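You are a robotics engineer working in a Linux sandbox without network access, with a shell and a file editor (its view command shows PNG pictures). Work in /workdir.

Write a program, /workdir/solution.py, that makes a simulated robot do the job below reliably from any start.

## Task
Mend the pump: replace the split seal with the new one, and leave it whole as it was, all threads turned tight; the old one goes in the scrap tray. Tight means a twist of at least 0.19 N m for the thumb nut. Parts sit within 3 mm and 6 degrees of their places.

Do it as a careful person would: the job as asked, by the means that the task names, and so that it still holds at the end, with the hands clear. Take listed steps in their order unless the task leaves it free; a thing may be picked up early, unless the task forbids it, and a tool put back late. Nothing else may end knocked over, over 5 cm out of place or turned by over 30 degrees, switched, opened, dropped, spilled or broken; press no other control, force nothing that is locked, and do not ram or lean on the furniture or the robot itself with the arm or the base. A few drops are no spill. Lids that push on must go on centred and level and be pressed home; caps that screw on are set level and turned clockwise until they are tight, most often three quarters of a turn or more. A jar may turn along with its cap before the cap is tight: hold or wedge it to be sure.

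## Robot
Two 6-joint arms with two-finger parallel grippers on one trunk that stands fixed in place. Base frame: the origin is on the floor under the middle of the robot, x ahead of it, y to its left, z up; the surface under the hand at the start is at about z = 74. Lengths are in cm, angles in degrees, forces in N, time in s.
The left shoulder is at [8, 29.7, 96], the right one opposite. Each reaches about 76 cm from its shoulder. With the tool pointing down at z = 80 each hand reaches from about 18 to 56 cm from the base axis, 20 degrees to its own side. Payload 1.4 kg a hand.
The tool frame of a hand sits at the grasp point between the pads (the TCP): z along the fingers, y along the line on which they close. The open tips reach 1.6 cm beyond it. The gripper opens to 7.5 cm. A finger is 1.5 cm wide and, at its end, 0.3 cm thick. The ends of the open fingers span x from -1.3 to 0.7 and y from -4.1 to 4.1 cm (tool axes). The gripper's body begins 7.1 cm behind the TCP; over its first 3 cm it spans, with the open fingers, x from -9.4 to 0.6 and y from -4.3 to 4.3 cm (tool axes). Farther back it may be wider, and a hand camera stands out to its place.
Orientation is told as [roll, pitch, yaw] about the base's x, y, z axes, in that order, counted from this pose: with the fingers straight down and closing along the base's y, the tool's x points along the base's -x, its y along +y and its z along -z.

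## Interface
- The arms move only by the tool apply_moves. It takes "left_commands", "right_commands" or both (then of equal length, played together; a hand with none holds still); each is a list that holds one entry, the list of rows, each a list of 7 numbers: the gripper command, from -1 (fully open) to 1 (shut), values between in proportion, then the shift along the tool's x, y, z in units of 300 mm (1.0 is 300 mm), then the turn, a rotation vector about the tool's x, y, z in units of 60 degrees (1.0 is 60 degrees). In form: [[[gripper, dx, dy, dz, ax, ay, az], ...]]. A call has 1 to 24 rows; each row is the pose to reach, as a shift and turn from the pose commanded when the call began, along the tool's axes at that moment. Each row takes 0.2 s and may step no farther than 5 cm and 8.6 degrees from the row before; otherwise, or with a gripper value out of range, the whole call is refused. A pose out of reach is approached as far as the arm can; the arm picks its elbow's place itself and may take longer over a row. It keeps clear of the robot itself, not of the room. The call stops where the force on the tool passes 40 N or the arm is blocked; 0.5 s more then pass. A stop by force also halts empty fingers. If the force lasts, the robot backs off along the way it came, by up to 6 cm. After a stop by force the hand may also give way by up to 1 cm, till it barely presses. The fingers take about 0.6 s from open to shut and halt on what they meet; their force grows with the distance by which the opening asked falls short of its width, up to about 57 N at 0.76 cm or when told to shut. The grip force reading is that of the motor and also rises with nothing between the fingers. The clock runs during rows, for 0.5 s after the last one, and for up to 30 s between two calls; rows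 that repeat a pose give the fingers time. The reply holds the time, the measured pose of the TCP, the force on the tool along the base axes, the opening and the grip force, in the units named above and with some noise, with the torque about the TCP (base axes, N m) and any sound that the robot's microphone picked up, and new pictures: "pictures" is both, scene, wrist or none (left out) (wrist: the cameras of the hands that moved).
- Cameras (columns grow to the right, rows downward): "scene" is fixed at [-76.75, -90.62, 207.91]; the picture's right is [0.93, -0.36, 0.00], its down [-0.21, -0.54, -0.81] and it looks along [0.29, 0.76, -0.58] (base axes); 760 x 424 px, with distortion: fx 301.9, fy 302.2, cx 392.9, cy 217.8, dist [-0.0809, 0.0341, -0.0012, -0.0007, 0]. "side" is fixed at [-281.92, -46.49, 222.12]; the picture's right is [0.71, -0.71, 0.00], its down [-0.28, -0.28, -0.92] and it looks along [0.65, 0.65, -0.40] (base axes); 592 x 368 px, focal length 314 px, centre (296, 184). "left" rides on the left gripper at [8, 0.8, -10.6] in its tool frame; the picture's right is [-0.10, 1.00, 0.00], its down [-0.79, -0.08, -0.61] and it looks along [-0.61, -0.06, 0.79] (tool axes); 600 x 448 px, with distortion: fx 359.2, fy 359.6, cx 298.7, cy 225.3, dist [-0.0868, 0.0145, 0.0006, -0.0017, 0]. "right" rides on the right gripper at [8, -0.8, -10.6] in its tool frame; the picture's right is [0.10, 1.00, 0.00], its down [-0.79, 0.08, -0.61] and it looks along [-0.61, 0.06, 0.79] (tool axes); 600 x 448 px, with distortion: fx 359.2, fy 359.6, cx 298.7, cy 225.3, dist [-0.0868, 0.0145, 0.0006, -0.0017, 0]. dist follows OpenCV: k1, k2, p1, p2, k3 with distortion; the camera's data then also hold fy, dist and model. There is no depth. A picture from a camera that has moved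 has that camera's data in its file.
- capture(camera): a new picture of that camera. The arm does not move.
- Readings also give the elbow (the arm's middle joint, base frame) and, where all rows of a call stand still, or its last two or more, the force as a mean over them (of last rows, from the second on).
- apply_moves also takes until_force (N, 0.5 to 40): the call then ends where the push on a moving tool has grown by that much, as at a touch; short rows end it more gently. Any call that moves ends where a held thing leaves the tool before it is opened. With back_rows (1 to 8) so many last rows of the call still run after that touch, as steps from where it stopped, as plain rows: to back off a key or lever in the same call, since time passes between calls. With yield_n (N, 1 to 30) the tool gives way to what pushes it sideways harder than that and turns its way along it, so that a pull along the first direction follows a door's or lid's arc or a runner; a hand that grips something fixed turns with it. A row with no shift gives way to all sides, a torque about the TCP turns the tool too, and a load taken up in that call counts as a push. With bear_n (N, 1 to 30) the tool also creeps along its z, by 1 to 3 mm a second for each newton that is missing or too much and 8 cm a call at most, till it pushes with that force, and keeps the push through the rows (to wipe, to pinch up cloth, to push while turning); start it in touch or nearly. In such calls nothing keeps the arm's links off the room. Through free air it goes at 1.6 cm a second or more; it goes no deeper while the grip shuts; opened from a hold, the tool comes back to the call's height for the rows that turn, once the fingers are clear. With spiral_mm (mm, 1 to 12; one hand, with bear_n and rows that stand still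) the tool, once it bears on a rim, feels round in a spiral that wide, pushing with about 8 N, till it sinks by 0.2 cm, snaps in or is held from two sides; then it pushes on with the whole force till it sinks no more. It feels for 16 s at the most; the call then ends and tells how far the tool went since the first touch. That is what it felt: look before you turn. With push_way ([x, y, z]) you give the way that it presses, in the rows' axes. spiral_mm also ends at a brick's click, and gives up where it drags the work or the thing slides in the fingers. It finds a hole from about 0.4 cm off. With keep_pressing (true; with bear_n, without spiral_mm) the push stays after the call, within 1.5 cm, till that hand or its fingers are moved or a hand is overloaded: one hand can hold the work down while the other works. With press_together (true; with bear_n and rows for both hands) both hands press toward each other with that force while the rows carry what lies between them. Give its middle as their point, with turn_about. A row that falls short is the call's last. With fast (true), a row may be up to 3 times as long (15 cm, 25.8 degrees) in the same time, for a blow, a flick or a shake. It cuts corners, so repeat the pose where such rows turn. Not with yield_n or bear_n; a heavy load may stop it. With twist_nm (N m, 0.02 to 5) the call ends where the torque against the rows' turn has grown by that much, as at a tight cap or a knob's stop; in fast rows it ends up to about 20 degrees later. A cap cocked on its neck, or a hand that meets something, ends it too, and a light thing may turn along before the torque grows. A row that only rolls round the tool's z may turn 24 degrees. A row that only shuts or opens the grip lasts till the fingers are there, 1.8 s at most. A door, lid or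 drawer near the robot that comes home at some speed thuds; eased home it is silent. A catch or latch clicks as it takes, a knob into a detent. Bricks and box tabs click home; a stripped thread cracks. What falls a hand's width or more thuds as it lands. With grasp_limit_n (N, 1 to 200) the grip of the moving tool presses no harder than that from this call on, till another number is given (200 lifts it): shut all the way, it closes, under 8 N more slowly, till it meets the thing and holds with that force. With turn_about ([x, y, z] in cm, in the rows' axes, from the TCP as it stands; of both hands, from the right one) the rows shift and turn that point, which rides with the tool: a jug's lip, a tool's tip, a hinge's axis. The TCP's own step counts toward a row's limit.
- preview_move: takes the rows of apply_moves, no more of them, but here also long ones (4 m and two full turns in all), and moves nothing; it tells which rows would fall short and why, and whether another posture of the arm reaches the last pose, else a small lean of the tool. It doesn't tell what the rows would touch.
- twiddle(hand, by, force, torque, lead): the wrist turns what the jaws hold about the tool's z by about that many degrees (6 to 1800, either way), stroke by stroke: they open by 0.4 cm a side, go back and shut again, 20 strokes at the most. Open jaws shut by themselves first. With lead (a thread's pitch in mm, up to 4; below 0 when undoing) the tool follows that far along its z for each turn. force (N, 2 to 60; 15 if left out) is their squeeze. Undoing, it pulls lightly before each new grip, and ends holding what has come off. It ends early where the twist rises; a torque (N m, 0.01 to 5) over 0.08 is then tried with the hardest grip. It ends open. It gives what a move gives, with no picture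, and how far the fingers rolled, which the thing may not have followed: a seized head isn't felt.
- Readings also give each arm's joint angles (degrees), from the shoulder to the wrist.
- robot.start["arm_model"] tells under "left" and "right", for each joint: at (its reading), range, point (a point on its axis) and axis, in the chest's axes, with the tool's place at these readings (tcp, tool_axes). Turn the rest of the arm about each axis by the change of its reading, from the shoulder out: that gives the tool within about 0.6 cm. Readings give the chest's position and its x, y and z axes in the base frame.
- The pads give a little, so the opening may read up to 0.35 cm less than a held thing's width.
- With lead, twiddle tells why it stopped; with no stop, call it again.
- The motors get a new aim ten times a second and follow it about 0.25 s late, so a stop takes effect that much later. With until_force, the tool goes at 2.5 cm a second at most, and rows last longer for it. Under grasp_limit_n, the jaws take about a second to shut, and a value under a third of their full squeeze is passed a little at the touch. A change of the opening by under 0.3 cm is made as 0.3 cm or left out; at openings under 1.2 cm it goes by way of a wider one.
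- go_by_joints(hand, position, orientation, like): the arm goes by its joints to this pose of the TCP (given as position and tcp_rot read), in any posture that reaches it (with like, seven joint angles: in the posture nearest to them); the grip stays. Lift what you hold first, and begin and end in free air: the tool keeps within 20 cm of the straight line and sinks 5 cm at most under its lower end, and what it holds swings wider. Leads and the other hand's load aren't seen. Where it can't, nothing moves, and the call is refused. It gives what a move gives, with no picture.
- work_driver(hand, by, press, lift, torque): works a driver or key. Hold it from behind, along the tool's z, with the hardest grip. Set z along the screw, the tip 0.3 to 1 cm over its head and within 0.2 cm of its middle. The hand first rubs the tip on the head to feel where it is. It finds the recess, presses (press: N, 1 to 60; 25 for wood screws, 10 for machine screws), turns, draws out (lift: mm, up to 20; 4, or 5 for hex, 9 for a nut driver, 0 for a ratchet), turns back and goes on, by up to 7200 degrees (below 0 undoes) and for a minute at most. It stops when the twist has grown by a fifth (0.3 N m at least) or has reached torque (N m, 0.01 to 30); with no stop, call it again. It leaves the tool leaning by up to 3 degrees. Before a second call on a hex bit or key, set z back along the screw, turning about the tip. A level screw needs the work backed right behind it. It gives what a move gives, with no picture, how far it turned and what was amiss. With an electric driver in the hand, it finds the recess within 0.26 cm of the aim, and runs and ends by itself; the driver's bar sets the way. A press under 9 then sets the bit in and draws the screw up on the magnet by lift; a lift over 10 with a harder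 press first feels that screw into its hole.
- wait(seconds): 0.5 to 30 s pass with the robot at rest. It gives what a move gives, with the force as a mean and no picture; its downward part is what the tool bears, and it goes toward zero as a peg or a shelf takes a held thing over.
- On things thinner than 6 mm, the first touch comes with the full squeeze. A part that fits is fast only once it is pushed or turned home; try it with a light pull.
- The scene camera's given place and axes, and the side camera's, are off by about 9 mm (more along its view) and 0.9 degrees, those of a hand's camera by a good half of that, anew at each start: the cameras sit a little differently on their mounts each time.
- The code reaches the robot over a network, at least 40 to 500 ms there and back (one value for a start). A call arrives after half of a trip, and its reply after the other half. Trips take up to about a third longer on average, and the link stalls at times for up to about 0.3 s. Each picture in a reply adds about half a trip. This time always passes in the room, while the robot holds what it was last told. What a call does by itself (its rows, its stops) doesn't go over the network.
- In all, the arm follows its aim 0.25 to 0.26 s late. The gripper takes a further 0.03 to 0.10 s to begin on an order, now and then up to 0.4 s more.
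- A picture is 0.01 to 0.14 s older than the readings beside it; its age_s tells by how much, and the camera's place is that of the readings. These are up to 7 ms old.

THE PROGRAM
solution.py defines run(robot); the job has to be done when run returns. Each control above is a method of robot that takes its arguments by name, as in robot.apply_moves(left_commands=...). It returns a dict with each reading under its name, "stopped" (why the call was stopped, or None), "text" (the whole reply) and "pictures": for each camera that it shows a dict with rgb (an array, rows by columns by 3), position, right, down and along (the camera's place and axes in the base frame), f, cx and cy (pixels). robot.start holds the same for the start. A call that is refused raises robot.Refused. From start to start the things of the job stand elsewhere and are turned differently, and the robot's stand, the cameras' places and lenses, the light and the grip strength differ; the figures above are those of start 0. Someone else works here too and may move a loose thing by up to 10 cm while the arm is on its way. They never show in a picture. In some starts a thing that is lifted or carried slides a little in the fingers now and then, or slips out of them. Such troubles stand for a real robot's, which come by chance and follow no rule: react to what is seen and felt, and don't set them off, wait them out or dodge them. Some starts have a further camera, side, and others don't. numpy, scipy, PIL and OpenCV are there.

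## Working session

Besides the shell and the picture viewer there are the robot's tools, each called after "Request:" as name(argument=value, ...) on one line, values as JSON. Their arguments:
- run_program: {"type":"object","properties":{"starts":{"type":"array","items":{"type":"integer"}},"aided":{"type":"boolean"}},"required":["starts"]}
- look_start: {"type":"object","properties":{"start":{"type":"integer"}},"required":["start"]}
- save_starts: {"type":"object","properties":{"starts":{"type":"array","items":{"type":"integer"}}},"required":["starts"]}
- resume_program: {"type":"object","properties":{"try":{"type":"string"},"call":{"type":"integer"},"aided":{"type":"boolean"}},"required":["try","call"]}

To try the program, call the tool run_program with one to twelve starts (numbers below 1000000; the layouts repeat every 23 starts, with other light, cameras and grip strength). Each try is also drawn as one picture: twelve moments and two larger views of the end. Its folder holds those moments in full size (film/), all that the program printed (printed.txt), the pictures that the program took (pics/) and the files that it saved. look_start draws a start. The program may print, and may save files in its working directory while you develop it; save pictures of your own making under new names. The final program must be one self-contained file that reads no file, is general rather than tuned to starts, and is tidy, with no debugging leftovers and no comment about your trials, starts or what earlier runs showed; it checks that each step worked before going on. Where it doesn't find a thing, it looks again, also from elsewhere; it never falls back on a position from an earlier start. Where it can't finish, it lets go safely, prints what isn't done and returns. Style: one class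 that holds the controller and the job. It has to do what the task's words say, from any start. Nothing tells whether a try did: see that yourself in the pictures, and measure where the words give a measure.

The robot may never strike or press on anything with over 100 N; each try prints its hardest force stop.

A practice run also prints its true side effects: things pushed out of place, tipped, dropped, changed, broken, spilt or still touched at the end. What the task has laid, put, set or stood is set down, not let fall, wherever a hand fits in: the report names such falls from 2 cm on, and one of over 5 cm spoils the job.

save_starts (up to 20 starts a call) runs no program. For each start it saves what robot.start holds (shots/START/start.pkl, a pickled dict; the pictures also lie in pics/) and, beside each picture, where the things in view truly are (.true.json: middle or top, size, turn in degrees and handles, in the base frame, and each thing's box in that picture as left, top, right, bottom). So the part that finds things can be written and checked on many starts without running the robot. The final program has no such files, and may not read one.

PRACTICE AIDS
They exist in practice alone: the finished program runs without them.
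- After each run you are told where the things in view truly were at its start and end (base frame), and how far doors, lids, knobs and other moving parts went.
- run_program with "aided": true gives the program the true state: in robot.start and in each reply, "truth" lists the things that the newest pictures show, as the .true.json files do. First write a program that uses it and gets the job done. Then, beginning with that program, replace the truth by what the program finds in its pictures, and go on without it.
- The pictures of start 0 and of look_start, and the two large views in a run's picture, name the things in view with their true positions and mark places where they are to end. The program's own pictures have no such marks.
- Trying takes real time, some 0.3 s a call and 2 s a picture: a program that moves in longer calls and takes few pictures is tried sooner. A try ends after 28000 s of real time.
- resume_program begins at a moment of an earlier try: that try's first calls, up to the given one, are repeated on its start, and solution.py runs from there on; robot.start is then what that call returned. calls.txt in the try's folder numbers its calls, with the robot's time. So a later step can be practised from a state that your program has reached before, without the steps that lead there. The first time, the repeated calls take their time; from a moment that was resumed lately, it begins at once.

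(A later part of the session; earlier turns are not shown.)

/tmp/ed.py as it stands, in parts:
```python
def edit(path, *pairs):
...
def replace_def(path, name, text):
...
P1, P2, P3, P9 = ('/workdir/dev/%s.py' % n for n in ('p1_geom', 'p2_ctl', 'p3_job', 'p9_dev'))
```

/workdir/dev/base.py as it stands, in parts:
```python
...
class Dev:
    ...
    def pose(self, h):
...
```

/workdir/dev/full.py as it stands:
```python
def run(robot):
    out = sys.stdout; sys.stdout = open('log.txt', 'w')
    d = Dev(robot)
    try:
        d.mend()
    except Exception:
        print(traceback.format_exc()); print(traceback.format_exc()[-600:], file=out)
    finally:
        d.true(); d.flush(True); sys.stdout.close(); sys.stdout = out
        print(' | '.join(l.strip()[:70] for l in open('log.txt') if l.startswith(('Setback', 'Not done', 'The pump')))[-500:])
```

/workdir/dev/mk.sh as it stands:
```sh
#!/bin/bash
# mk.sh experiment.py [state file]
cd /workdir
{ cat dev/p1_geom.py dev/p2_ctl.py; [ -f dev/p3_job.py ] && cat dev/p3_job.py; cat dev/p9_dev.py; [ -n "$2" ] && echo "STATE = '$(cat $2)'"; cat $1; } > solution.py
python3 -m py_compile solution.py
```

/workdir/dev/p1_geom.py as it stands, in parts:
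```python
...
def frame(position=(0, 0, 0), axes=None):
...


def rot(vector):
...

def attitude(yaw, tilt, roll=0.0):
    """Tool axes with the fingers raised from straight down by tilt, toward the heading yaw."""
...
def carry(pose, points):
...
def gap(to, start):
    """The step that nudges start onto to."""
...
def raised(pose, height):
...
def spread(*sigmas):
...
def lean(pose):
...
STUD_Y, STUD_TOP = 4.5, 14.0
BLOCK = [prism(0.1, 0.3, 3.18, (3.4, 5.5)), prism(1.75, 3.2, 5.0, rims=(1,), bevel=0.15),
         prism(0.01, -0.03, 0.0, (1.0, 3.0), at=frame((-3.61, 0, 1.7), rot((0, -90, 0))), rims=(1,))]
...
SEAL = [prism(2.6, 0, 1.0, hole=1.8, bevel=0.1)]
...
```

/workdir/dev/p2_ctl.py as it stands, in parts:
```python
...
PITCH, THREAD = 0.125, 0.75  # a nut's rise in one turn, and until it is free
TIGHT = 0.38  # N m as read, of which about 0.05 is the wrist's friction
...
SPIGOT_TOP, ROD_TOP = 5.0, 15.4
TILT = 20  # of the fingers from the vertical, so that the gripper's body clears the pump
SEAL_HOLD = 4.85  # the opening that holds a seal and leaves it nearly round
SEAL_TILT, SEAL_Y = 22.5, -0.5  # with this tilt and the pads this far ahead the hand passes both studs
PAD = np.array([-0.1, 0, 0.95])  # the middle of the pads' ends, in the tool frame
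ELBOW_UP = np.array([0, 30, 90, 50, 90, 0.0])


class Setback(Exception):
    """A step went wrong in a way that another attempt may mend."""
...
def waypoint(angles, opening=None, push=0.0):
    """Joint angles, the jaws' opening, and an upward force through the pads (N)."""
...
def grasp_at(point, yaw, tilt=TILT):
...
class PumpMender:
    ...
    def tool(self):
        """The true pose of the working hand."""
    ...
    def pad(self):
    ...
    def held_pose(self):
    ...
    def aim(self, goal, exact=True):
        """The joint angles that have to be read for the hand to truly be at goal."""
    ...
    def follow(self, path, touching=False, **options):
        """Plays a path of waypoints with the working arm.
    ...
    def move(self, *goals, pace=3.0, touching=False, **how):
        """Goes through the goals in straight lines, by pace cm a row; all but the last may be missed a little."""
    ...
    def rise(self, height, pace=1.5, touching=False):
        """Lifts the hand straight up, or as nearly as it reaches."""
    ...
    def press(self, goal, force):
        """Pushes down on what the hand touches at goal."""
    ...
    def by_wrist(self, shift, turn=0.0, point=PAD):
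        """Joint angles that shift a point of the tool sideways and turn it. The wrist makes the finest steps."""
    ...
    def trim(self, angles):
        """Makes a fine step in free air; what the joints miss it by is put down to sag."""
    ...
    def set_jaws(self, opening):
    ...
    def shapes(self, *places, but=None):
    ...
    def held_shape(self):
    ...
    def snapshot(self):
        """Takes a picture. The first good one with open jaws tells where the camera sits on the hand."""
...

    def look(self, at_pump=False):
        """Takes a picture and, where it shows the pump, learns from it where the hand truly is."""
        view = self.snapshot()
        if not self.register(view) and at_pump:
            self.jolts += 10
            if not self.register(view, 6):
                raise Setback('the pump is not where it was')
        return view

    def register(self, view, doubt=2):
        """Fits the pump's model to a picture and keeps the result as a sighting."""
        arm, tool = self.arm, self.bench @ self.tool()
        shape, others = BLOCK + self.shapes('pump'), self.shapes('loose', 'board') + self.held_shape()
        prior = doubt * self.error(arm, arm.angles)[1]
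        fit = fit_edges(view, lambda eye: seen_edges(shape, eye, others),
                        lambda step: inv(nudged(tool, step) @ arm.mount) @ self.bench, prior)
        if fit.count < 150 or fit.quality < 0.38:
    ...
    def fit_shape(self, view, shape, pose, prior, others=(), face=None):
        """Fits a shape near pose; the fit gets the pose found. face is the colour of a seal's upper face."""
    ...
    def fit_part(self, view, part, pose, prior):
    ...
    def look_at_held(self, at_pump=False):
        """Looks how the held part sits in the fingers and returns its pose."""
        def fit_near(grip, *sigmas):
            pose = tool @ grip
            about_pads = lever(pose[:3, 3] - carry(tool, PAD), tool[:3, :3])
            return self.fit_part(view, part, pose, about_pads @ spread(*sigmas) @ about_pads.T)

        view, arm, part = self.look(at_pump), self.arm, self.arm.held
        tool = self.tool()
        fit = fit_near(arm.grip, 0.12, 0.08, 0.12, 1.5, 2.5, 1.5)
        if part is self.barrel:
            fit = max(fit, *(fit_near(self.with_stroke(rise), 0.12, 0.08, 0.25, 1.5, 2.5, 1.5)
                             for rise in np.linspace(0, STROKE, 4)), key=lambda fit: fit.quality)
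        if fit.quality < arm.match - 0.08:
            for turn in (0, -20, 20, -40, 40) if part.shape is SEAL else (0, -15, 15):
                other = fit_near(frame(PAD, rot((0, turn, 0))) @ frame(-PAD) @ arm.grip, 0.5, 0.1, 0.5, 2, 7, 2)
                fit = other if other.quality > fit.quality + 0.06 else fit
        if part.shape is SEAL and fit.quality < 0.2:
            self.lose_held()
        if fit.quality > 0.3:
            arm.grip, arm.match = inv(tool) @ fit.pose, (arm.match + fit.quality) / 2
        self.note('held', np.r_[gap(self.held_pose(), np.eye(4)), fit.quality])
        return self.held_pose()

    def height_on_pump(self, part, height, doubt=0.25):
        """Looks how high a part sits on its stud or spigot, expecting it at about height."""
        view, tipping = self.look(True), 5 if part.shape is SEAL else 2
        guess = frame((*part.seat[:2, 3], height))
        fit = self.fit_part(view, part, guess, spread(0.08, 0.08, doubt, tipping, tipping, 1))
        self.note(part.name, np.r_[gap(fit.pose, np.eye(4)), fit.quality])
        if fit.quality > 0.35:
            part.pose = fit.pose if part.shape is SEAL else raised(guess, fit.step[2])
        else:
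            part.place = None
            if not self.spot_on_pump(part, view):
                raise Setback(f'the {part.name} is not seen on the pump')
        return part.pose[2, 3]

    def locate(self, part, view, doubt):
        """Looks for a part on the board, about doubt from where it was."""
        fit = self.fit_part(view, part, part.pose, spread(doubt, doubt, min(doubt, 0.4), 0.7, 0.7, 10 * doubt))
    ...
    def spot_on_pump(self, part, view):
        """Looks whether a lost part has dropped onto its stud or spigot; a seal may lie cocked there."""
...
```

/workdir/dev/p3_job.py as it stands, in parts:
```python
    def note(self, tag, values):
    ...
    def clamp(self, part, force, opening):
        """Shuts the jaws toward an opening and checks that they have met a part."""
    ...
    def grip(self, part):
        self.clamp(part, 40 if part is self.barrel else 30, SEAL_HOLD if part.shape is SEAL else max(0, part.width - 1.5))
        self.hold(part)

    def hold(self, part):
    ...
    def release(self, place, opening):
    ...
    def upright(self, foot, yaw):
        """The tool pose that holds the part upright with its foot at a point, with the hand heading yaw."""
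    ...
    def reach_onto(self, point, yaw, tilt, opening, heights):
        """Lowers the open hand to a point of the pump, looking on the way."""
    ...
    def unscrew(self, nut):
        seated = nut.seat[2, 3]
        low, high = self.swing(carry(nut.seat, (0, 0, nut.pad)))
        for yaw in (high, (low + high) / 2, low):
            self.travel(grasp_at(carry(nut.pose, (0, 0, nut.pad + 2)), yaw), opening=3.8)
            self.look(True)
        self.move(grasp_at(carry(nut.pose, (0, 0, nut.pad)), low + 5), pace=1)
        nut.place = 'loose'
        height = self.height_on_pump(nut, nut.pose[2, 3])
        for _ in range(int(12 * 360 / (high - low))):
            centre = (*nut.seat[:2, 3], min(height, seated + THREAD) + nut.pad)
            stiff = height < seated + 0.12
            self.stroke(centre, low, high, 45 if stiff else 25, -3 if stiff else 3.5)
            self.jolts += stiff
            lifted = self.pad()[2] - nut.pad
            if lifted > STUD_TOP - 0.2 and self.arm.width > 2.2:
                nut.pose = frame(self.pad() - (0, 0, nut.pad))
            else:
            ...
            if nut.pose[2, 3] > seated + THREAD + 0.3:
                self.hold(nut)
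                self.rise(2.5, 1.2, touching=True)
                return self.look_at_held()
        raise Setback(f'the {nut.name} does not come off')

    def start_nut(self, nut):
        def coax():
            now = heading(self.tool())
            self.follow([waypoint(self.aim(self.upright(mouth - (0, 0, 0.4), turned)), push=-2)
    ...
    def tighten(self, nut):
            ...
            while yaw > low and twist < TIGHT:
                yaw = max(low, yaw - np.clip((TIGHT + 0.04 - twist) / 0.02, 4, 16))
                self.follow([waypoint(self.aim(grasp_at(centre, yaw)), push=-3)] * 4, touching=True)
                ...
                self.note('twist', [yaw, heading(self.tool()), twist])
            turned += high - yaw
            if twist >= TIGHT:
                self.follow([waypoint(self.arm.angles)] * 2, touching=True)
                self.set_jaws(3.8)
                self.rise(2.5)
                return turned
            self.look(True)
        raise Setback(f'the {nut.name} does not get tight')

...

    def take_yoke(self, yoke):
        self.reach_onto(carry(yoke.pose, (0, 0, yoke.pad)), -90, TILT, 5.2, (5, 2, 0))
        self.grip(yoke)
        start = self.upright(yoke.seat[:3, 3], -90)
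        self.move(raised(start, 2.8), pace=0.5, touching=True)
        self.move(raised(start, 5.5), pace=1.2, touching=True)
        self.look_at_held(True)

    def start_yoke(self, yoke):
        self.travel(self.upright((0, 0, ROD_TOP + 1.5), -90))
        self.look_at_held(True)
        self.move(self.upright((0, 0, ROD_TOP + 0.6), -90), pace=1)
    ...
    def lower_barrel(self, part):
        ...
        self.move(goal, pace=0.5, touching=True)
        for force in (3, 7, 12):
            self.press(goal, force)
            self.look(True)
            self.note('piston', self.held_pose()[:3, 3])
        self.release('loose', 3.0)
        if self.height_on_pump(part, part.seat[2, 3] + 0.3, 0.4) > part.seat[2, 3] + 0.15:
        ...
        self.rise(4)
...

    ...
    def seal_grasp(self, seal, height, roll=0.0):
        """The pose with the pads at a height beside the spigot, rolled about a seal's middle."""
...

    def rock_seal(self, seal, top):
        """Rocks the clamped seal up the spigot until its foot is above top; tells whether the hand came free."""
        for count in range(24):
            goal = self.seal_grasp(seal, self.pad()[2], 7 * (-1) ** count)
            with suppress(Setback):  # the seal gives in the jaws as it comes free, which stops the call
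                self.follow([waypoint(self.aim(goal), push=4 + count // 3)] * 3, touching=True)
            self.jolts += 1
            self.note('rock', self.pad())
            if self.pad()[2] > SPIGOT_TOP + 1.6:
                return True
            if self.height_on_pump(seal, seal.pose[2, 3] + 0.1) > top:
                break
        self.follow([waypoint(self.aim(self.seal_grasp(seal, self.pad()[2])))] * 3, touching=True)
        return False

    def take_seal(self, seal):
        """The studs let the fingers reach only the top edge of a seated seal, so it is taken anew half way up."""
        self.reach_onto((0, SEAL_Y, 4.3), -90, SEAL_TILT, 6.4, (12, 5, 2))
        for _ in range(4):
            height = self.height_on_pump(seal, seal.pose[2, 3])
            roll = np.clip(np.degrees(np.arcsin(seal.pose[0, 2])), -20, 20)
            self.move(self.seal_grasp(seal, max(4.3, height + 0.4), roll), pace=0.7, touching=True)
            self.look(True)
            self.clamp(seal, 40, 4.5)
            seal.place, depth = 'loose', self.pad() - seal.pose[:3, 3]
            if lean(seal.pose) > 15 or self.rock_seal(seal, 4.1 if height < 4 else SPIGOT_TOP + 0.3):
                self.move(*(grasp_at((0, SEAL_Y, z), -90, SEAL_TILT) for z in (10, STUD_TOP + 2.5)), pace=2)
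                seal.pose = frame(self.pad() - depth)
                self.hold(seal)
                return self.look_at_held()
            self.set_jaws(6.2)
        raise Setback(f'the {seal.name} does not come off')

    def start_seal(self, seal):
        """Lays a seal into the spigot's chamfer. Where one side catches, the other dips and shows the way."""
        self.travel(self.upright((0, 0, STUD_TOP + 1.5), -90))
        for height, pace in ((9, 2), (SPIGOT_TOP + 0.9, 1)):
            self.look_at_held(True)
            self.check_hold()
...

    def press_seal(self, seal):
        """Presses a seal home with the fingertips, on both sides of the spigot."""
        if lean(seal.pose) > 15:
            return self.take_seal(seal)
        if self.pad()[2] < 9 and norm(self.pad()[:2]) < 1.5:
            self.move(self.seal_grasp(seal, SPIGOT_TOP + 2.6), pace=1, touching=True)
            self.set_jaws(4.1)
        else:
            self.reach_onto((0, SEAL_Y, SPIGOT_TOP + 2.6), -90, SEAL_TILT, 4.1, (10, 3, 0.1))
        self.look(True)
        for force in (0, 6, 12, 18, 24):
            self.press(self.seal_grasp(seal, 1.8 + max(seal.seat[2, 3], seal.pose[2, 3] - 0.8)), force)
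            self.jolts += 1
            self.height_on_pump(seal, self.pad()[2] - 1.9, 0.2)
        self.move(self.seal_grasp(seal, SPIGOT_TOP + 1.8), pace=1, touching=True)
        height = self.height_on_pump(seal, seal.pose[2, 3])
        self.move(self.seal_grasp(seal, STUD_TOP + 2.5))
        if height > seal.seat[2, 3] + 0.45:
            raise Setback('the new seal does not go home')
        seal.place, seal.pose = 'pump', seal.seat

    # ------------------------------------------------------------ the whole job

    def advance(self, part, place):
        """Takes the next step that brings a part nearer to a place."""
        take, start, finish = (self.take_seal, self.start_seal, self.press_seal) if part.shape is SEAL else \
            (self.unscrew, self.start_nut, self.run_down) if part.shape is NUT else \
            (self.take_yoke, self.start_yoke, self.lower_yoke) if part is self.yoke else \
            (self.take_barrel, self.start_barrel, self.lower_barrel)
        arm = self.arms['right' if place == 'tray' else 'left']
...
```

```bash
cd /workdir; for k in 1 2 3; do cp dev/p${k}_*[ml,b].py /tmp/ 2>/dev/null; done; cp dev/p1_geom.py dev/p1_v6.py; cp dev/p2_ctl.py dev/p2_v6.py; cp dev/p3_job.py dev/p3_v6.py; cat dev/ed.py; cat > /tmp/e1.py <<'EOF'
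exec(open('/workdir/dev/ed.py').read())
replace_def(P2, 'look', '''    def look(self, at_pump=False):
        """Takes a picture and, where it shows the pump, learns from it where the hand truly is."""
        view = self.snapshot()
        if self.register(view) or not at_pump:
            return view
        self.jolts += 10
        if not self.register(view, 6):
            # Under load the arm bends and the pump tips, which holds for this picture only.
            fit = self.fit_shape(view, BLOCK + self.shapes('pump'), np.eye(4), spread(0.4, 0.4, 0.3, 2, 2, 2),
                                 self.shapes('loose', 'board') + self.held_shape())
            self.note('strained', np.r_[gap(fit.pose, np.eye(4)), fit.quality])
            if fit.quality < 0.35:
                raise Setback('the pump is not where it was')
            view.pose = inv(fit.pose) @ view.pose
        return view
''')
edit(P2, ('''        tool = self.tool()
        fit = fit_near(arm.grip, 0.12''', '''        tool = view.pose @ inv(arm.mount)
        fit = fit_near(arm.grip, 0.12'''),
('''        self.note('held', np.r_[gap(self.held_pose(), np.eye(4)), fit.quality])
        return self.held_pose()
''', '''        self.note('held', np.r_[gap(tool @ arm.grip, np.eye(4)), fit.quality])
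        return tool @ arm.grip
'''),
('''PAD = np.array([-0.1, 0, 0.95])  # the middle of the pads' ends, in the tool frame
''', '''PAD = np.array([-0.1, 0, 0.95])  # the middle of the pads' ends, in the tool frame
TIP = np.array([0.55, 0, 1.58])  # the fingers' lowest corner
'''))
replace_def(P2, 'height_on_pump', '''    def height_on_pump(self, part, height, doubt=0.25):
        """Looks how high a part sits on its stud or spigot, expecting it at about height. A seal may lie cocked."""
        view, is_seal = self.look(True), part.shape is SEAL
        guess, prior = frame((*part.seat[:2, 3], height)), spread(0.08, 0.08, doubt, *[2 + 3 * is_seal] * 2, 1)
        guesses = [guess] + [raised(guess, rise) @ frame(axes=rot((tilt, 0, 0))) for rise, tilt in
                             ((0, 10), (0, -10), (-0.6, 0), (-0.6, 10), (-0.6, -10), (-1.2, 0)) if is_seal]
        fit = max((self.fit_part(view, part, pose, prior) for pose in guesses), key=lambda fit: fit.quality)
        self.note(part.name, np.r_[gap(fit.pose, np.eye(4)), fit.quality])
        if fit.quality > 0.35:
            part.pose = fit.pose if is_seal else raised(guess, fit.step[2])
        else:
            part.place = None
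            if not self.spot_on_pump(part, view):
                raise Setback(f'the {part.name} is not seen on the pump')
        return part.pose[2, 3]
''')
edit(P3, ('''                self.rise(2.5, 1.2, touching=True)
                return self.look_at_held()
        raise Setback(f'the {nut.name} does not come off')
''', '''                self.rise(2.5, 1.2, touching=True)
                if self.look_at_held(True)[2, 3] > STUD_TOP + 0.6:
                    return
                self.release('loose', 3.8)
                height = self.height_on_pump(nut, seated + THREAD)
        raise Setback(f'the {nut.name} does not come off')
'''),
('''            turned += high - yaw
            if twist >= TIGHT:
                self.follow([waypoint(self.arm.angles)] * 2, touching=True)
                self.set_jaws(3.8)
                self.rise(2.5)
                return turned
            self.look(True)
''', '''            turned += high - yaw
            self.follow([waypoint(self.arm.angles)] * 2 + [waypoint(self.arm.angles, 3.8)] * 2, touching=True)
            if twist >= TIGHT:
                self.rise(2.5)
                return turned
            self.look(True)
'''),
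('''        for force in (3, 7, 12):
            self.press(goal, force)
            self.look(True)
            self.note('piston', self.held_pose()[:3, 3])
''', '''        for force in (3, 7, 12):
            self.press(goal, force)
            self.note('piston', self.held_pose()[:3, 3])
'''),
('''        self.clamp(part, 40 if part is self.barrel else 30, SEAL_HOLD if part.shape is SEAL else max(0, part.width - 1.5))
''', '''        opening = SEAL_HOLD if part.shape is SEAL else max(0, part.width - 1.5)
        self.clamp(part, 40 if part is self.barrel else 30, opening)
'''))
replace_def(P3, 'take_yoke', '''    def take_yoke(self, yoke):
        self.reach_onto(carry(yoke.pose, (0, 0, yoke.pad)), -90, TILT, 5.2, (5, 2, 0))
        self.grip(yoke)
        self.move(self.upright((0, 0, STUD_TOP + 0.4), -90), pace=0.5, touching=True)
        for x, y in ((0, 0), (0.4, 0), (-0.4, 0), (0, 0.4), (0, -0.4)):
            self.move(self.upright((x, y, ROD_TOP + 1.7), -90), pace=1.2, touching=True)
            if self.look_at_held(True)[2, 3] > ROD_TOP + 0.5:
                return
        self.release('loose', 5.2)
        raise Setback('the yoke does not come off')
''')
replace_def(P3, 'rock_seal', '''    def rock_seal(self, seal, top):
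        """Rocks the clamped seal up the spigot until the pads are above top. A straight pull would lift the pump."""
        for count in range(24):
            start = self.pad()[2]
            with suppress(Setback):  # the seal gives in the jaws as it comes free, which stops the call
                goal = self.aim(self.seal_grasp(seal, start, 7 * (-1) ** count))
                self.follow([waypoint(goal, push=4 + count // 3)] * 3, touching=True)
            self.jolts += 1
            seal.pose = raised(seal.pose, self.pad()[2] - start)
            self.note('rock', self.pad())
            if self.pad()[2] > top:
                break
''')
replace_def(P3, 'take_seal', '''    def take_seal(self, seal):
        """The studs let the fingers reach only the top edge of a seated seal, so it is taken anew half way up."""
        free = SPIGOT_TOP + 1.6
        self.reach_onto((0, SEAL_Y, 4.3), -90, SEAL_TILT, 7.0, (12, 5, 2))
        for _ in range(4):
            height = self.height_on_pump(seal, seal.pose[2, 3])
            cocked = lean(seal.pose) > 15
            roll = np.clip(np.degrees(np.arcsin(seal.pose[0, 2])), -20, 20) * cocked
            self.move(self.seal_grasp(seal, max(4.3, height + 0.4), roll), pace=0.7, touching=True)
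            self.look(True)
            self.clamp(seal, 40, 4.5)
            seal.place, depth = 'loose', self.pad() - seal.pose[:3, 3]
            if not cocked:
                self.rock_seal(seal, min(free, self.pad()[2] + 4.15 - height) if height < 3.9 else free)
            if cocked or self.pad()[2] > free:
                self.move(*(grasp_at((0, SEAL_Y, z), -90, SEAL_TILT) for z in (10, STUD_TOP + 2.5)), pace=2)
                seal.pose = frame(self.pad() - depth)
                self.hold(seal)
                return self.look_at_held(True)
            self.follow([waypoint(self.aim(self.seal_grasp(seal, self.pad()[2])))] * 3, touching=True)
            self.set_jaws(7.0)
        raise Setback(f'the {seal.name} does not come off')
''')
replace_def(P3, 'press_seal', '''    def press_seal(self, seal):
        """Presses a seal home with the fingertips, on both sides of the spigot and toward its higher end."""
        def tips(height):
            y = np.clip(0.15 - 5 * seal.pose[1, 2], -0.6, 0.5)
            return frame((0, y, seal.pose[2, 3] + 1 + height), attitude(-90, TILT)) @ frame(-TIP)

        if lean(seal.pose) > 15 and seal.pose[2, 3] > 4.3:
            return self.take_seal(seal)
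        if self.pad()[2] > 9 or norm(self.pad()[:2]) > 1.5:
            self.reach_onto((0, SEAL_Y, SPIGOT_TOP + 2.6), -90, SEAL_TILT, 4.1, (10, 3))
        self.move(tips(1), pace=1, touching=True)
        self.set_jaws(4.1)
        self.look(True)
        for force in (4, 10, 16, 22, 26, 30, 30):
            self.trim(self.by_wrist(carry(tips(0), TIP)[:2] - carry(self.tool(), TIP)[:2], point=TIP))
            self.press(tips(0), 0)
            self.note('tips', carry(self.tool(), TIP))
            self.press(tips(0), force)
            self.note('tips', carry(self.tool(), TIP))
            self.jolts += 1
            self.move(raised(self.tool(), 0.8), pace=0.5, touching=True)
            home = self.height_on_pump(seal, seal.pose[2, 3]) < seal.seat[2, 3] + 0.2
            if home and force > 20 or lean(seal.pose) > 20:
                break
        self.move(self.seal_grasp(seal, 8), self.seal_grasp(seal, STUD_TOP + 2.5))
        if not home:
            raise Setback('the new seal does not go home')
        seal.place, seal.pose = 'pump', seal.seat
''')
EOF
python3 /tmp/e1.py; ls runs/034_start2/state_*; ls runs/034_start0/state_*; ls runs/034_start4/state_*
```

```text
def edit(path, *pairs):
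    s = open(path).read()
    for a, b in pairs:
        assert s.count(a) == 1, (path, s.count(a), a)
        s = s.replace(a, b)
    open(path, 'w').write(s)
def replace_def(path, name, text):
    import re
    s = open(path).read()
    m = re.search(r'^( *)def %s\(.*?(?=\n\n\1(def |# ---)|\n\n\n|\Z)' % name, s, re.S | re.M)
    assert m, name
    s = s[:m.start()] + text.strip('\n') + s[m.end():]
    open(path, 'w').write(s)
P1, P2, P3, P9 = ('/workdir/dev/%s.py' % n for n in ('p1_geom', 'p2_ctl', 'p3_job', 'p9_dev'))
runs/034_start2/state_101.txt
runs/034_start2/state_11.txt
runs/034_start2/state_111.txt
runs/034_start2/state_118.txt
runs/034_start2/state_128.txt
runs/034_start2/state_137.txt
runs/034_start2/state_176.txt
runs/034_start2/state_183.txt
runs/034_start2/state_194.txt
runs/034_start2/state_202.txt
runs/034_start2/state_211.txt
runs/034_start2/state_231.txt
runs/034_start2/state_247.txt
runs/034_start2/state_265.txt
runs/034_start2/state_269.txt
runs/034_start2/state_3.txt
runs/034_start2/state_44.txt
runs/034_start2/state_52.txt
runs/034_start2/state_7.txt
runs/034_start2/state_93.txt
runs/034_start0/state_102.txt
runs/034_start0/state_109.txt
runs/034_start0/state_11.txt
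runs/034_start0/state_119.txt
runs/034_start0/state_128.txt
runs/034_start0/state_159.txt
runs/034_start0/state_166.txt
runs/034_start0/state_175.txt
runs/034_start0/state_193.txt
runs/034_start0/state_209.txt
runs/034_start0/state_227.txt
runs/034_start0/state_3.txt
runs/034_start0/state_44.txt
runs/034_start0/state_51.txt
runs/034_start0/state_7.txt
runs/034_start0/state_84.txt
runs/034_start0/state_92.txt
runs/034_start4/state_107.txt
runs/034_start4/state_114.txt
runs/034_start4/state_124.txt
runs/034_start4/state_133.txt
runs/034_start4/state_148.txt
runs/034_start4/state_15.txt
runs/034_start4/state_162.txt
runs/034_start4/state_3.txt
runs/034_start4/state_48.txt
runs/034_start4/state_56.txt
runs/034_start4/state_89.txt
runs/034_start4/state_9.txt
runs/034_start4/state_97.txt
```

```bash
cd /workdir; dev/mk.sh dev/full.py runs/034_start2/state_231.txt && echo ok
```

```text
ok
```

Request:
resume_program(try="034_start2", call=231, aided=true)

```text
start 2: the program ran to its end; ended at 813 s after 272 calls; force stops 0; side effects: none; picture: runs/035_start2/film.png
truly, at the start (base frame, cm): new seal middle [54.8, -2.0, 75.3], turned -26.0 degrees; pump cylinder middle [49.0, 11.0, 82.2], turned -90.0 degrees; pump piston middle [49.0, 11.0, 85.0], turned -90.0 degrees; stroke spacer middle [49.0, 11.0, 82.2], turned -90.0 degrees; guide bush middle [49.0, 11.0, 86.0], turned -90.0 degrees; pump yoke middle [49.0, 11.0, 86.9], turned -90.0 degrees; thumb nut middle [49.0, 15.5, 88.2], turned -90.0 degrees; thumb nut middle [49.0, 6.5, 88.2], turned -90.0 degrees; split seal middle [49.0, 11.0, 78.5], turned -90.0 degrees; scrap tray top [58.0, -15.5, 75.2], turned -90.0 degrees; valve block middle [49.0, 11.0, 81.8], turned -90.0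 degrees; service board middle [49.0, 11.0, 74.4], turned -90.0 degrees; orange cloth middle [44.4, -37.4, 76.5], its own corners [[53.0, -34.8, 74.5], [51.2, -41.8, 74.5], [47.8, -41.5, 75.0], [38.3, -29.0, 74.5]], 26% lying open; scrap tray middle [58.0, -15.5, 76.2], turned -90.0 degrees; cloth tray middle [46.0, -37.5, 75.2], turned -90.0 degrees
truly, at the end (base frame, cm): new seal middle [49.0, 11.1, 78.5], turned -54.0 degrees; pump cylinder middle [49.0, 11.0, 82.2], turned -91.0 degrees; pump piston middle [49.0, 11.1, 85.0], turned -91.0 degrees; stroke spacer middle [49.0, 11.1, 82.2], turned -91.0 degrees; guide bush middle [49.0, 11.1, 86.0], turned -91.0 degrees; pump yoke middle [49.0, 11.0, 86.9], turned -90.0 degrees; thumb nut middle [49.0, 15.5, 88.2], turned 140.0 degrees; thumb nut middle [49.0, 6.5, 88.2], turned -116.0 degrees; split seal middle [58.9, -15.7, 75.7], turned -86.0 degrees; scrap tray top [58.3, -15.9, 75.2], turned -90.0 degrees; orange cloth middle [44.4, -37.4, 76.5], its own corners [[53.0, -34.8, 74.5], [51.2, -41.8, 74.5], [47.8, -41.5, 75.0], [38.3, -29.0, 74.5]], 26% lying open; cloth tray middle [46.0, -37.5, 75.2], turned -90.0 degrees; valve block middle [49.0, 11.0, 81.8], turned -90.0 degrees; service board middle [49.0, 11.0, 74.4], turned -90.0 degrees
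truly, parts that move: pink mailer right outer wall turns from 90 (shut) to 0 (open) degrees: -0 at the start, -0 to -0 on the way, -0 at the end
Setback: the right nut slipped out of the fingers. | The pump is mended, and the old seal lies in the scrap tray.
```

```bash
cd /workdir; cat > dev/l.sh <<'EOF'
#!/bin/bash
# l.sh RUN 'start pattern' N [truth filter]
awk -v p="$2" '$0~p{f=1} f' /workdir/runs/$1/log.txt | grep -v '^  File\|^    [a-z~]*[.( ~^]*.*\^\|Traceback' | sed 's/ Fz / F/; s/^ *//; s/ (the readings.*//; s/; the commanded.*//' | cut -c1-${W:-170} | head -${3:-60}
EOF
chmod +x dev/l.sh; dev/l.sh 035_start2 '>>' 200
```

```text
>> new seal: loose -> pump call 231 t 381.6 left
tips 0.09 0.04 5.93 F3.2 w 4.22 v99 r0.49/345
tips 0.04 0.1 5.77 F4.5 w 4.22 v99 r0.49/345
new seal 0.03 -0.02 4.75 -3.11 -0.19 0 0.72 F-1.4 w 4.22 v100 r0.53/344
tips -0.01 -0.19 5.74 F3.2 w 4.22 v100 r0.53/344
tips -0.1 0 5.41 F10.2 w 4.22 v100 r0.53/344
new seal -0.01 -0.02 4.52 -5.62 -0.17 0 0.76 F-1.2 w 4.22 v101 r0.51/338
tips -0.14 -0.34 5.62 F2.1 w 4.22 v101 r0.51/338
tips -0.25 -0.07 5.12 F16.9 w 4.22 v101 r0.51/338
new seal -0.03 0.02 4.3 -6.24 0.24 0 0.72 F-0.4 w 4.22 v102 r0.51/343
tips 0.06 -0.45 5.55 F0.8 w 4.22 v102 r0.51/343
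tips -0.17 -0.09 3.98 F19.9 w 4.22 v102 r0.51/343
new seal -0.03 0.02 3.25 -0.92 -0.48 0 0.68 F-0.8 w 4.22 v103 r0.50/314
truth new 0,0,3.7; cylin -8.6,13.1,3.2; pisto -8.6,13.1,6 t1; yoke 1,17.3,0.5 y-90; nut -9.4,27,0.8; nut -9,21.1,0.8; split -10.1,-7.9,0.5; block 0,0,7 y-90
>> cylinder: board -> pump call 255 t 409.5 left
locate cylinder -8.43 13.04 -0.13 -0.28 -0.07 0.09 0.63 253 F2.4 w 3.43 v104 r0.59/734
locate cylinder -8.54 13.07 -0.07 -0.14 0.28 0.09 0.65 269 F0.5 w 3.43 v105 r0.60/715
pick -0.08 0.12 -1.38 F0.5 w 3.43 v105 r0.60/715
locate cylinder -8.56 13.1 -0.05 -0.04 0.42 0.09 0.66 266 F1.5 w 3.43 v106 r0.60/656
pick -0.02 0.01 0.14 F1.5 w 3.43 v106 r0.60/656
held -8.99 13.16 3.79 -0.35 1.09 0.05 0.69 F-5.7 w 1.12 v107 r0.60/770
truth new 0,0,3.7; cylin -9,13.2,7.1 t1; pisto -8.9,13.2,9.9 t2; yoke 1,17.3,0.5 y-90; nut -9.4,27,0.8; nut -9,21.1,0.8; split -10.1,-7.9,0.5; block 0,0,7 y-90
>> cylinder: hand -> pump call 264 t 421.1 left
sits 19.93 -0.03 0.04 9.98 F-5.7 w 1.12 v107 r0.60/770
held -8.45 -0.29 6.35 -0.3 0.81 0.05 0.65 F-4.2 w 1.12 v108 r0.57/422
held 0.36 0.25 6.15 0 -1.8 0.29 0.65 F-3.4 w 1.12 v109 r0.59/442
sits 17.96 -0.07 0.04 10.11 F-3.4 w 1.12 v109 r0.59/442
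held -0.08 0.1 5.67 0.02 0.24 0.23 0.67 F-4.8 w 1.12 v110 r0.58/464
line 0.28 -0.21 0 0.67 F-4.8 w 1.12 v110 r0.58/464
held -0.25 -0.02 5.82 0 2.1 0.18 0.66 F-4.0 w 1.12 v111 r0.58/456
line 0.5 -0.11 0 0.82 F-4.0 w 1.12 v111 r0.58/456
held 0.59 -0.04 5.73 -0.04 -0.82 0.27 0.63 F-4.0 w 1.12 v112 r0.58/434
line -0.37 -0.07 0 0.73 F-4.0 w 1.12 v112 r0.58/434
held -0.18 -0.02 5.8 0.11 2.05 0.15 0.66 F-4.6 w 1.12 v113 r0.58/452
line 0.43 -0.1 0 0.8 F-4.6 w 1.12 v113 r0.58/452
held 0.28 -0.04 5.9 0.13 1.2 0.24 0.63 F-3.2 w 1.12 v114 r0.59/433
line -0.01 -0.1 0 0.9 F-3.2 w 1.12 v114 r0.59/433
held -0.01 0.1 4.73 0.64 2.23 0.25 0.67 F-1.0 w 1.12 v115 r0.58/451
held 0.29 -0.03 4.22 0.13 0.52 0.28 0.67 F-1.6 w 1.12 v116 r0.58/457
piston 0.25 -0.02 3.99 F5.8 w 1.12 v116 r0.58/457
piston 0.08 -0.21 3.91 F8.1 w 1.12 v116 r0.58/457
piston 0.13 0.03 3.85 F12.7 w 1.12 v116 r0.58/457
cylinder 0.01 0.03 4.18 -0.07 -0.21 0 0.67 F-2.6 w 3.0 v117 r0.58/456
cylinder 0 0.04 4.17 -0.38 -0.09 0 0.71 F-3.4 w 3.0 v118 r0.55/349
truth new 0,0,3.7; cylin 0,0,7.4; pisto 0,0.1,10.2; yoke 1,17.3,0.5 y-90; nut -9.4,27,0.8; nut -9,21.1,0.8; split -10.1,-7.9,0.5; block 0,0,7 y-90
>> yoke: board -> pump call 290 t 450.0 left
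locate yoke 0.94 17.16 -0.11 -0.34 0 0.12 0.89 186 F1.2 w 5.51 v119 r0.58/348
locate yoke 0.92 17.18 -0.05 -0.14 -0.03 0.4 0.89 186 F0.7 w 5.51 v120 r0.56/216
pick -0.01 0.01 -1.46 F0.7 w 5.51 v120 r0.56/216
locate yoke 0.89 17.19 -0.12 -0.13 0.05 0.35 0.86 186 F1.5 w 5.51 v121 X0.56/139
pick -0.11 0.05 -0.19 F1.5 w 5.51 v121 X0.56/139
held 1.05 17.2 2.35 -0.41 -0.16 0.82 0.83 F-2.4 w 3.37 v122 r0.65/203
truth new 0,0,3.7; cylin 0,0,7.4; pisto 0,0.1,10.2; yoke 1.1,17.3,2.9 y-89; nut -9.4,27,0.8; nut -9,21.1,0.8; split -10.1,-7.9,0.5; block 0,0,7 y-90
>> yoke: hand -> pump call 299 t 462.2 left
sits 19.67 0.02 -0.04 1.18 F-2.4 w 3.37 v122 r0.65/203
held -0.17 -0.19 17 -0.21 -0.42 -0.19 0.82 F0.4 w 3.37 v123 r0.61/270
held -0.02 0.15 15.58 -0.02 0.53 -0.01 0.85 F-0.8 w 3.37 v124 r0.55/241
sits 19.74 0.03 -0.05 1.19 F-0.8 w 3.37 v124 r0.55/241
held 0.06 -0.12 14.8 -0.19 0.11 0.24 0.81 F-0.3 w 3.37 v125 r0.53/248
line 0.05 0.07 -0.24 0.8 F-0.3 w 3.37 v125 r0.53/248
held 0.08 0.12 14.92 0.58 0.05 0.19 0.78 F-2.1 w 3.37 v126 r0.58/252
line 0.04 -0.17 -0.19 0.92 F-2.1 w 3.37 v126 r0.58/252
held 0.14 0 15.02 0.08 -0.08 0.19 0.82 F-2.6 w 3.37 v127 r0.60/244
line -0.01 -0.06 -0.19 1.02 F-2.6 w 3.37 v127 r0.60/244
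held -0.08 0.02 13.28 0.64 1.93 0.15 0.83 F-1.7 w 3.37 v128 r0.58/274
held 0 -0.09 11.53 -0.3 0.13 0.19 0.81 F0.4 w 3.37 v129 r0.54/315
yoke 0.03 -0.09 11.62 -0.06 -0.12 -0.07 0.78 F-1.5 w 5.15 v130 r0.58/332
truth new 0,0,3.7; cylin 0,0,7.4; pisto 0,0,10.2; yoke 0.1,0,12.1 y-90; nut -9.4,27,0.8; nut -9,21.1,0.8; split -10.1,-7.9,0.5; block 0,0,7 y-90
>> right nut: board -> pump call 316 t 479.4 left
locate right nut -8.84 20.78 -0.21 -0.01 -0.06 -58.99 0.5 73 F0.4 w 4.75 v131 r0.61/251
locate right nut -8.79 20.8 -0.15 -0.04 -0.01 -58.99 0.58 73 F1.5 w 4.75 v132 r0.63/161
pick 0.05 0.13 -1.49 F1.5 w 4.75 v132 r0.63/161
locate right nut -8.76 20.89 -0.18 -0.06 -0.04 -58.99 0.64 75 F1.3 w 4.75 v133 X0.57/97
pick 0.03 0.14 -0.04 F1.3 w 4.75 v133 X0.57/97
[call 324 stopped: stopped in row 4 (left hand): the held thing left the tool
Setback: the right nut slipped out of the fingers.
truth new 0,0,3.7; cylin 0,0,7.4; pisto 0,0,10.2; yoke 0.1,0,12.1 y-90; nut -9.4,27,0.8; nut -9.2,21,0.8; split -10.1,-7.9,0.5; block 0,0,7 y-90
truth new 0,0,3.7; cylin 0,0,7.4; pisto 0,0,10.2; yoke 0.1,0,12.1 y-90; nut -9.4,27,0.8; nut -9.2,21,0.8; split -10.1,-7.9,0.5; block 0,0,7 y-90
>> right nut: None -> pump call 327 t 492.6 left
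spot right nut  F-1.3 w 7.49 v135 r0.64/929
spot right nut -8.91 20.74 -0.37 -0.02 0.01 0 0.6 69 F-1.8 w 7.49 v136 r0.58/826
locate right nut -8.62 20.95 -0.57 -0.03 0.05 0 0.46 68 F1.6 w 7.49 v137 r0.64/912
truth new 0,0,3.7; cylin 0,0,7.4; pisto 0,0,10.2; yoke 0.1,0,12.1 y-90; nut -9.4,27,0.8; nut -9.2,21,0.8; split -10.1,-7.9,0.5; block 0,0,7 y-90
>> right nut: board -> pump call 333 t 502.6 left
locate right nut -8.94 20.64 -0.36 -0.11 -0.05 -0.01 0.53 72 F0.5 w 4.69 v138 r0.63/237
locate right nut -8.98 20.63 -0.2 -0.06 0.01 -0.01 0.6 74 F1.2 w 4.69 v139 X0.60/148
pick 0.03 0 -1.25 F1.2 w 4.69 v139 X0.60/148
locate right nut -8.98 20.66 -0.18 -0.05 0.04 -0.01 0.68 74 F0.9 w 4.69 v140 X0.56/84
pick 0.13 0.07 0.06 F0.9 w 4.69 v140 X0.56/84
held -9.25 20.66 2.18 0.12 0.65 -60.09 0.72 F-2.4 w 2.48 v141 X0.62/88
truth new 0,0,3.7; cylin 0,0,7.4; pisto 0,0,10.2; yoke 0.1,0,12.1 y-90; nut -9.4,27,0.8; nut -9.4,20.9,3.1; split -10.1,-7.9,0.5; block 0,0,7 y-90
>> right nut: hand -> pump call 342 t 512.7 left
sits 20.43 0.05 0.03 0.98 F-2.4 w 2.48 v141 X0.62/88
held -0.09 -4.58 16.7 0.01 -0.01 0.16 0.72 F0.4 w 2.48 v142 r0.61/621
sits 20.81 0.09 0.03 0.95 F0.4 w 2.48 v142 r0.61/621
held -0.16 -4.46 14.53 0.03 0.33 -0.12 0.66 F0.8 w 2.48 v143 r0.60/703
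line 0.22 -0.08 0 0.53 F0.8 w 2.48 v143 r0.60/703
held 0.07 -4.56 14.53 -0.07 -0.17 -0.04 0.69 F-3.9 w 2.48 v144 r0.60/684
line -0.01 0.02 0 0.53 F-3.9 w 2.48 v144 r0.60/684
held -0.05 -4.53 13.32 0.13 0.61 0.05 0.7 F-1.6 w 2.48 v145 r0.60/713
right nut 0.01 -4.49 13.34 0.32 -0.3 0 0.68 F-0.2 w 3.76 v146 r0.58/239
truth new 0,0,3.7; cylin 0,0,7.4; pisto 0,0,10.2; yoke 0.1,0,12.1 y-90; nut -9.4,27,0.8; nut 0,-4.5,14.1; split -10.1,-7.9,0.5; block 0,0,7 y-90
>> right nut: loose -> pump call 353 t 525.6 left
right nut -0.01 -4.53 13.27 -0.07 -0.12 0 0.7 F0.7 w 3.76 v149 r0.60/711
right nut 0.01 -4.48 13.29 0.51 -0.26 0 0.76 F2.4 w 2.48 v150 r0.58/224
right nut 0 -4.48 13.22 0.49 0.07 0 0.78 F-0.2 w 2.48 v151 r0.57/227
right nut 0.02 -4.49 13.17 0.41 0.08 0 0.83 F-1.2 w 2.48 v152 r0.57/221
right nut 0.02 -4.49 13.16 0.38 -0.03 0 0.78 F2.4 w 2.48 v153 r0.59/223
right nut 0.02 -4.48 13.09 0.5 -0.19 0 0.82 F-0.4 w 2.48 v154 r0.58/221
right nut 0.02 -4.47 13.08 0.33 0.37 0 0.8 F2.8 w 2.48 v155 r0.58/222
right nut 0.02 -4.47 13.01 0.47 -0.1 0 0.81 F-0.3 w 2.48 v156 r0.55/225
right nut 0.01 -4.48 12.95 0.47 -0.19 0 0.79 F-0.4 w 2.48 v157 r0.55/223
right nut 0.02 -4.48 12.91 0.3 0.02 0 0.82 F1.1 w 2.48 v158 r0.56/215
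right nut 0.01 -4.48 12.86 0.59 0.05 0 0.8 F0.1 w 2.48 v159 r0.59/220
right nut 0.02 -4.48 12.81 0.3 0.12 0 0.79 F-0.3 w 2.48 v160 r0.57/218
right nut 0.02 -4.49 12.75 0.67 0.3 0 0.77 F0.6 w 2.48 v161 r0.59/227
right nut 0.03 -4.48 12.74 0.36 0.14 0 0.82 F3.9 w 2.48 v162 r0.63/219
right nut 0.02 -4.49 12.65 0.45 0.5 0 0.79 F0.0 w 2.48 v163 r0.61/218
right nut 0.03 -4.49 12.63 0.61 0.15 0 0.77 F-0.6 w 2.48 v164 r0.61/219
truth new 0,0,3.7; cylin 0,0,7.4; pisto 0,0,10.2; yoke 0,0,12.1 y-89; nut -9.4,27,0.8; nut 0,-4.5,13.4; split -10.1,-7.9,0.5; block 0,0,7 y-90
>> left nut: board -> pump call 390 t 618.5 left
locate left nut -9.17 26.93 -0.32 -0.04 -0.03 0.26 0.55 72 F2.5 w 4.79 v165 X0.47/121
locate left nut -9.16 26.84 -0.23 -0.01 -0.1 0.26 0.53 73 F1.4 w 4.79 v166 X0.49/119
pick 0.07 -0.03 -1.41 F1.4 w 4.79 v166 X0.49/119
locate left nut -9.2 26.73 -0.18 0.13 -0.05 0.26 0.57 75 F1.8 w 4.79 v167 X0.57/94
pick 0.08 0.01 -0.03 F1.8 w 4.79 v167 X0.57/94
held -9.4 26.68 2.17 -0.18 0.71 -0.49 0.65 F-2.7 w 2.44 v168 X0.48/130
truth new 0,0,3.7; cylin 0,0,7.4; pisto 0,0,10.2; yoke 0,0,12.1 y-89; nut -9.5,26.9,3.1 t1; nut 0,-4.5,13.4; split -10.1,-7.9,0.5; block 0,0,7 y-90
>> left nut: hand -> pump call 399 t 630.9 left
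sits 20.08 -0.04 0.02 1.03 F-2.7 w 2.44 v168 X0.48/130
held -0.31 4.38 16.33 0.15 0.8 -0.63 0.69 F-2.1 w 2.44 v169 r0.60/785
sits 20.38 0.01 0.03 1 F-2.1 w 2.44 v169 r0.60/785
held -0.21 4.44 14.87 0.15 0.61 -0.36 0.68 F-1.5 w 2.44 v170 r0.60/817
line 0.33 0.01 0 0.87 F-1.5 w 2.44 v170 r0.60/817
held -0.08 4.43 14.93 0.18 0.69 -0.52 0.72 F-1.0 w 2.44 v171 r0.60/801
line 0.2 0.02 0 0.93 F-1.0 w 2.44 v171 r0.60/801
held 0.09 4.52 14.96 0.56 0.37 -0.4 0.75 F-0.4 w 2.44 v172 r0.59/783
line 0.04 -0.07 0 0.96 F-0.4 w 2.44 v172 r0.59/783
held -0.06 4.48 13.51 1.19 2.21 -0.44 0.73 F0.4 w 2.44 v173 r0.59/831
left nut 0.02 4.49 13.28 0.43 0 0 0.68 F-1.6 w 3.86 v174 r0.57/534
truth new 0,0,3.7; cylin 0,0,7.4; pisto 0,0.1,10.2; yoke 0,0,12.1 y-89; nut 0,4.5,14.1; nut 0,-4.5,13.4; split -10.1,-7.9,0.5; block 0,0,7 y-90
>> left nut: loose -> pump call 412 t 645.7 left
left nut 0.02 4.49 13.27 0.36 0.1 0 0.69 F-1.6 w 3.86 v175 r0.57/534
left nut 0.04 4.5 13.23 0.31 -0.45 0 0.77 F0.6 w 2.48 v176 r0.59/501
left nut 0.05 4.5 13.17 0.12 0.07 0 0.77 F-0.1 w 2.57 v177 r0.60/498
left nut 0.04 4.5 13.12 0.63 -0.32 0 0.78 F0.8 w 2.61 v178 r0.59/502
left nut 0.05 4.51 13.06 0.15 -0.08 0 0.85 F-0.5 w 2.61 v179 r0.58/540
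left nut 0.06 4.52 13.04 0.3 -0.11 0 0.8 F1.2 w 2.48 v180 r0.56/502
left nut 0.03 4.52 12.95 0 0.23 0 0.81 F0.9 w 2.57 v181 r0.58/501
left nut 0.05 4.51 12.9 0.06 -0.06 0 0.85 F0.8 w 2.64 v182 r0.57/504
left nut 0.02 4.51 12.8 0.34 0.04 0 0.86 F-0.1 w 2.61 v183 r0.59/502
left nut 0.04 4.52 12.77 -0.1 0.21 0 0.85 F-0.7 w 2.48 v184 r0.58/512
left nut 0.04 4.51 12.69 0.15 -0.02 0 0.81 F-1.3 w 2.57 v185 r0.58/544
left nut 0.02 4.5 12.64 -0.06 0.44 0 0.83 F0.8 w 2.61 v186 r0.58/506
left nut 0 4.5 12.62 0.37 0.05 0 0.63 F0.8 w 2.61 v187 r0.63/645
twist 22.5 23.03 0.02 F2.7 w 2.54 v189 r0.58/913
twist 6.5 7.38 0.05 F2.3 w 2.54 v189 r0.58/913
twist -9.5 -8.97 0.06 F2.4 w 2.54 v189 r0.58/913
twist -25.5 -25.17 0.06 F5.6 w 2.54 v189 r0.58/913
twist -41.5 -40.79 0.06 F0.9 w 2.54 v189 r0.58/913
twist -57.5 -56.89 0.11 F3.1 w 2.51 v189 r0.58/913
twist -73 -72.43 0.1 F2.1 w 2.44 v189 r0.58/913
twist -89 -87.64 0.17 F1.6 w 2.44 v189 r0.58/913
twist -100 -98.36 0.27 F1.8 w 2.44 v189 r0.58/913
twist 22.5 25.94 0.47 F2.9 w 2.44 v190 r0.58/603
turned 157.5
truth new 0,0,3.7; cylin 0,0,7.4; pisto 0,0.1,10.2; yoke 0,0,12.1 y-89; nut 0,4.5,13.4; nut 0,-4.5,13.4; split -10.1,-7.9,0.5; block 0,0,7 y-90
twist 22.5 23.56 0.16 F4.0 w 2.44 v192 r0.59/831
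twist 9.5 11.22 0.23 F3.1 w 2.44 v192 r0.59/831
twist 0 1.95 0.3 F3.0 w 2.44 v192 r0.59/831
twist -6 -3.5 0.4 F2.7 w 2.44 v192 r0.59/831
turned 46.0
truth new 0,0,3.7; cylin 0,0,7.4; pisto 0,0.1,10.2; yoke 0,0,12.1 y-90; nut 0,4.5,13.4; nut 0,-4.5,13.4; split -10.1,-7.9,0.5; block 0,0,7 y-90
twist 22.5 25.84 0.52 F1.6 w 2.44 v194 r0.58/908
turned 17.5
truth new 0,0.1,3.7; cylin 0,0,7.4; pisto 0,0.1,10.2; yoke 0,0,12.1 y-90; nut 0,4.5,13.4; nut 0,-4.5,13.4; split -10.1,-7.9,0.5; block 0,0,7 y-90
truth new 0,0.1,3.7; cylin 0,0,7.4; pisto 0,0.1,10.2; yoke 0,0,12.1 y-90; nut 0,4.5,13.4; nut 0,-4.5,13.4; split -10.1,-7.9,0.5; block 0,0,7 y-90
>> old seal: board -> tray call 478 t 782.9 left
v195 reg True q 0.63 n 1040 step [ 0.37  1.08  0.04 -0.97 -2.72  2.65]
locate old seal -10.02 -7.85 -0.08 -0.2 -0.22 -54.72 0.78 142 F2.7 w 7.49 v196 r0.59/496
locate old seal -10.04 -7.85 -0.08 -0.2 -0.15 -54.72 0.81 140 F0.9 w 7.49 v197 r0.54/450
pick 0.08 -0.07 -1.42 F0.9 w 7.49 v197 r0.54/450
locate old seal -10.02 -7.88 -0.07 -0.36 -0.21 -54.72 0.77 137 F5.0 w 7.49 v198 r0.49/412
pick 0.27 0.09 -0.08 F5.0 w 7.49 v198 r0.49/412
locate old seal -10 -7.86 -0.06 -0.38 -0.14 -54.72 0.77 139 F1.2 w 7.49 v199 r0.48/412
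pick 0.08 -0.23 -0.21 F1.2 w 7.49 v199 r0.48/412
held -10.29 -7.71 2.29 -0.57 0.38 43.85 0.78 F-2.0 w 4.82 v200 r0.54/383
truth new 0,0.1,3.7; cylin 0,0,7.4; pisto 0,0.1,10.2; yoke 0,0,12.1 y-90; nut 0,4.5,13.4; nut 0,-4.5,13.4; split -10.2,-7.7,2.8; block 0,0,7 y-90
>> old seal: hand -> tray call 492 t 800.0 right
locate scrap tray 9.32 -27.15 -0.61 -0.55 -0.3 -0.52 0.68 132 F0.4 w 4.82 v201 X0.00/0
locate scrap tray 9.22 -27.13 -0.48 -0.03 -0.14 -0.08 0.6 156 F0.3 w 4.82 v202 X0.00/0
held 9.05 -27.08 3.05 -0.03 0.73 14.08 0.72 F0.3 w 4.82 v203 X0.00/0
in tray 0.3 F-1.1 w 6.04 v204 X0.00/0
The pump is mended, and the old seal lies in the scrap tray.
truth new 0,0.1,3.7; cylin 0,0,7.4; pisto 0,0.1,10.2; yoke 0,0,12.1 y-90; nut 0,4.5,13.4; nut 0,-4.5,13.4; split 9.9,-26.7,0.9; block 0,0,7 y-90
```

```bash
cd /workdir; cat > /tmp/e2.py <<'EOF'
exec(open('/workdir/dev/ed.py').read())
edit(P3, ("np.clip(0.15 - 5 * seal.pose[1, 2], -0.6, 0.5)", "np.clip(0.05 - 5 * seal.pose[1, 2], -0.6, 0.5)"),
("np.clip((TIGHT + 0.04 - twist) / 0.02, 4, 16)", "np.clip((TIGHT + 0.06 - twist) / 0.028, 4, 16)"))
EOF
python3 /tmp/e2.py; dev/mk.sh dev/full.py
```

```text
(no output)
```

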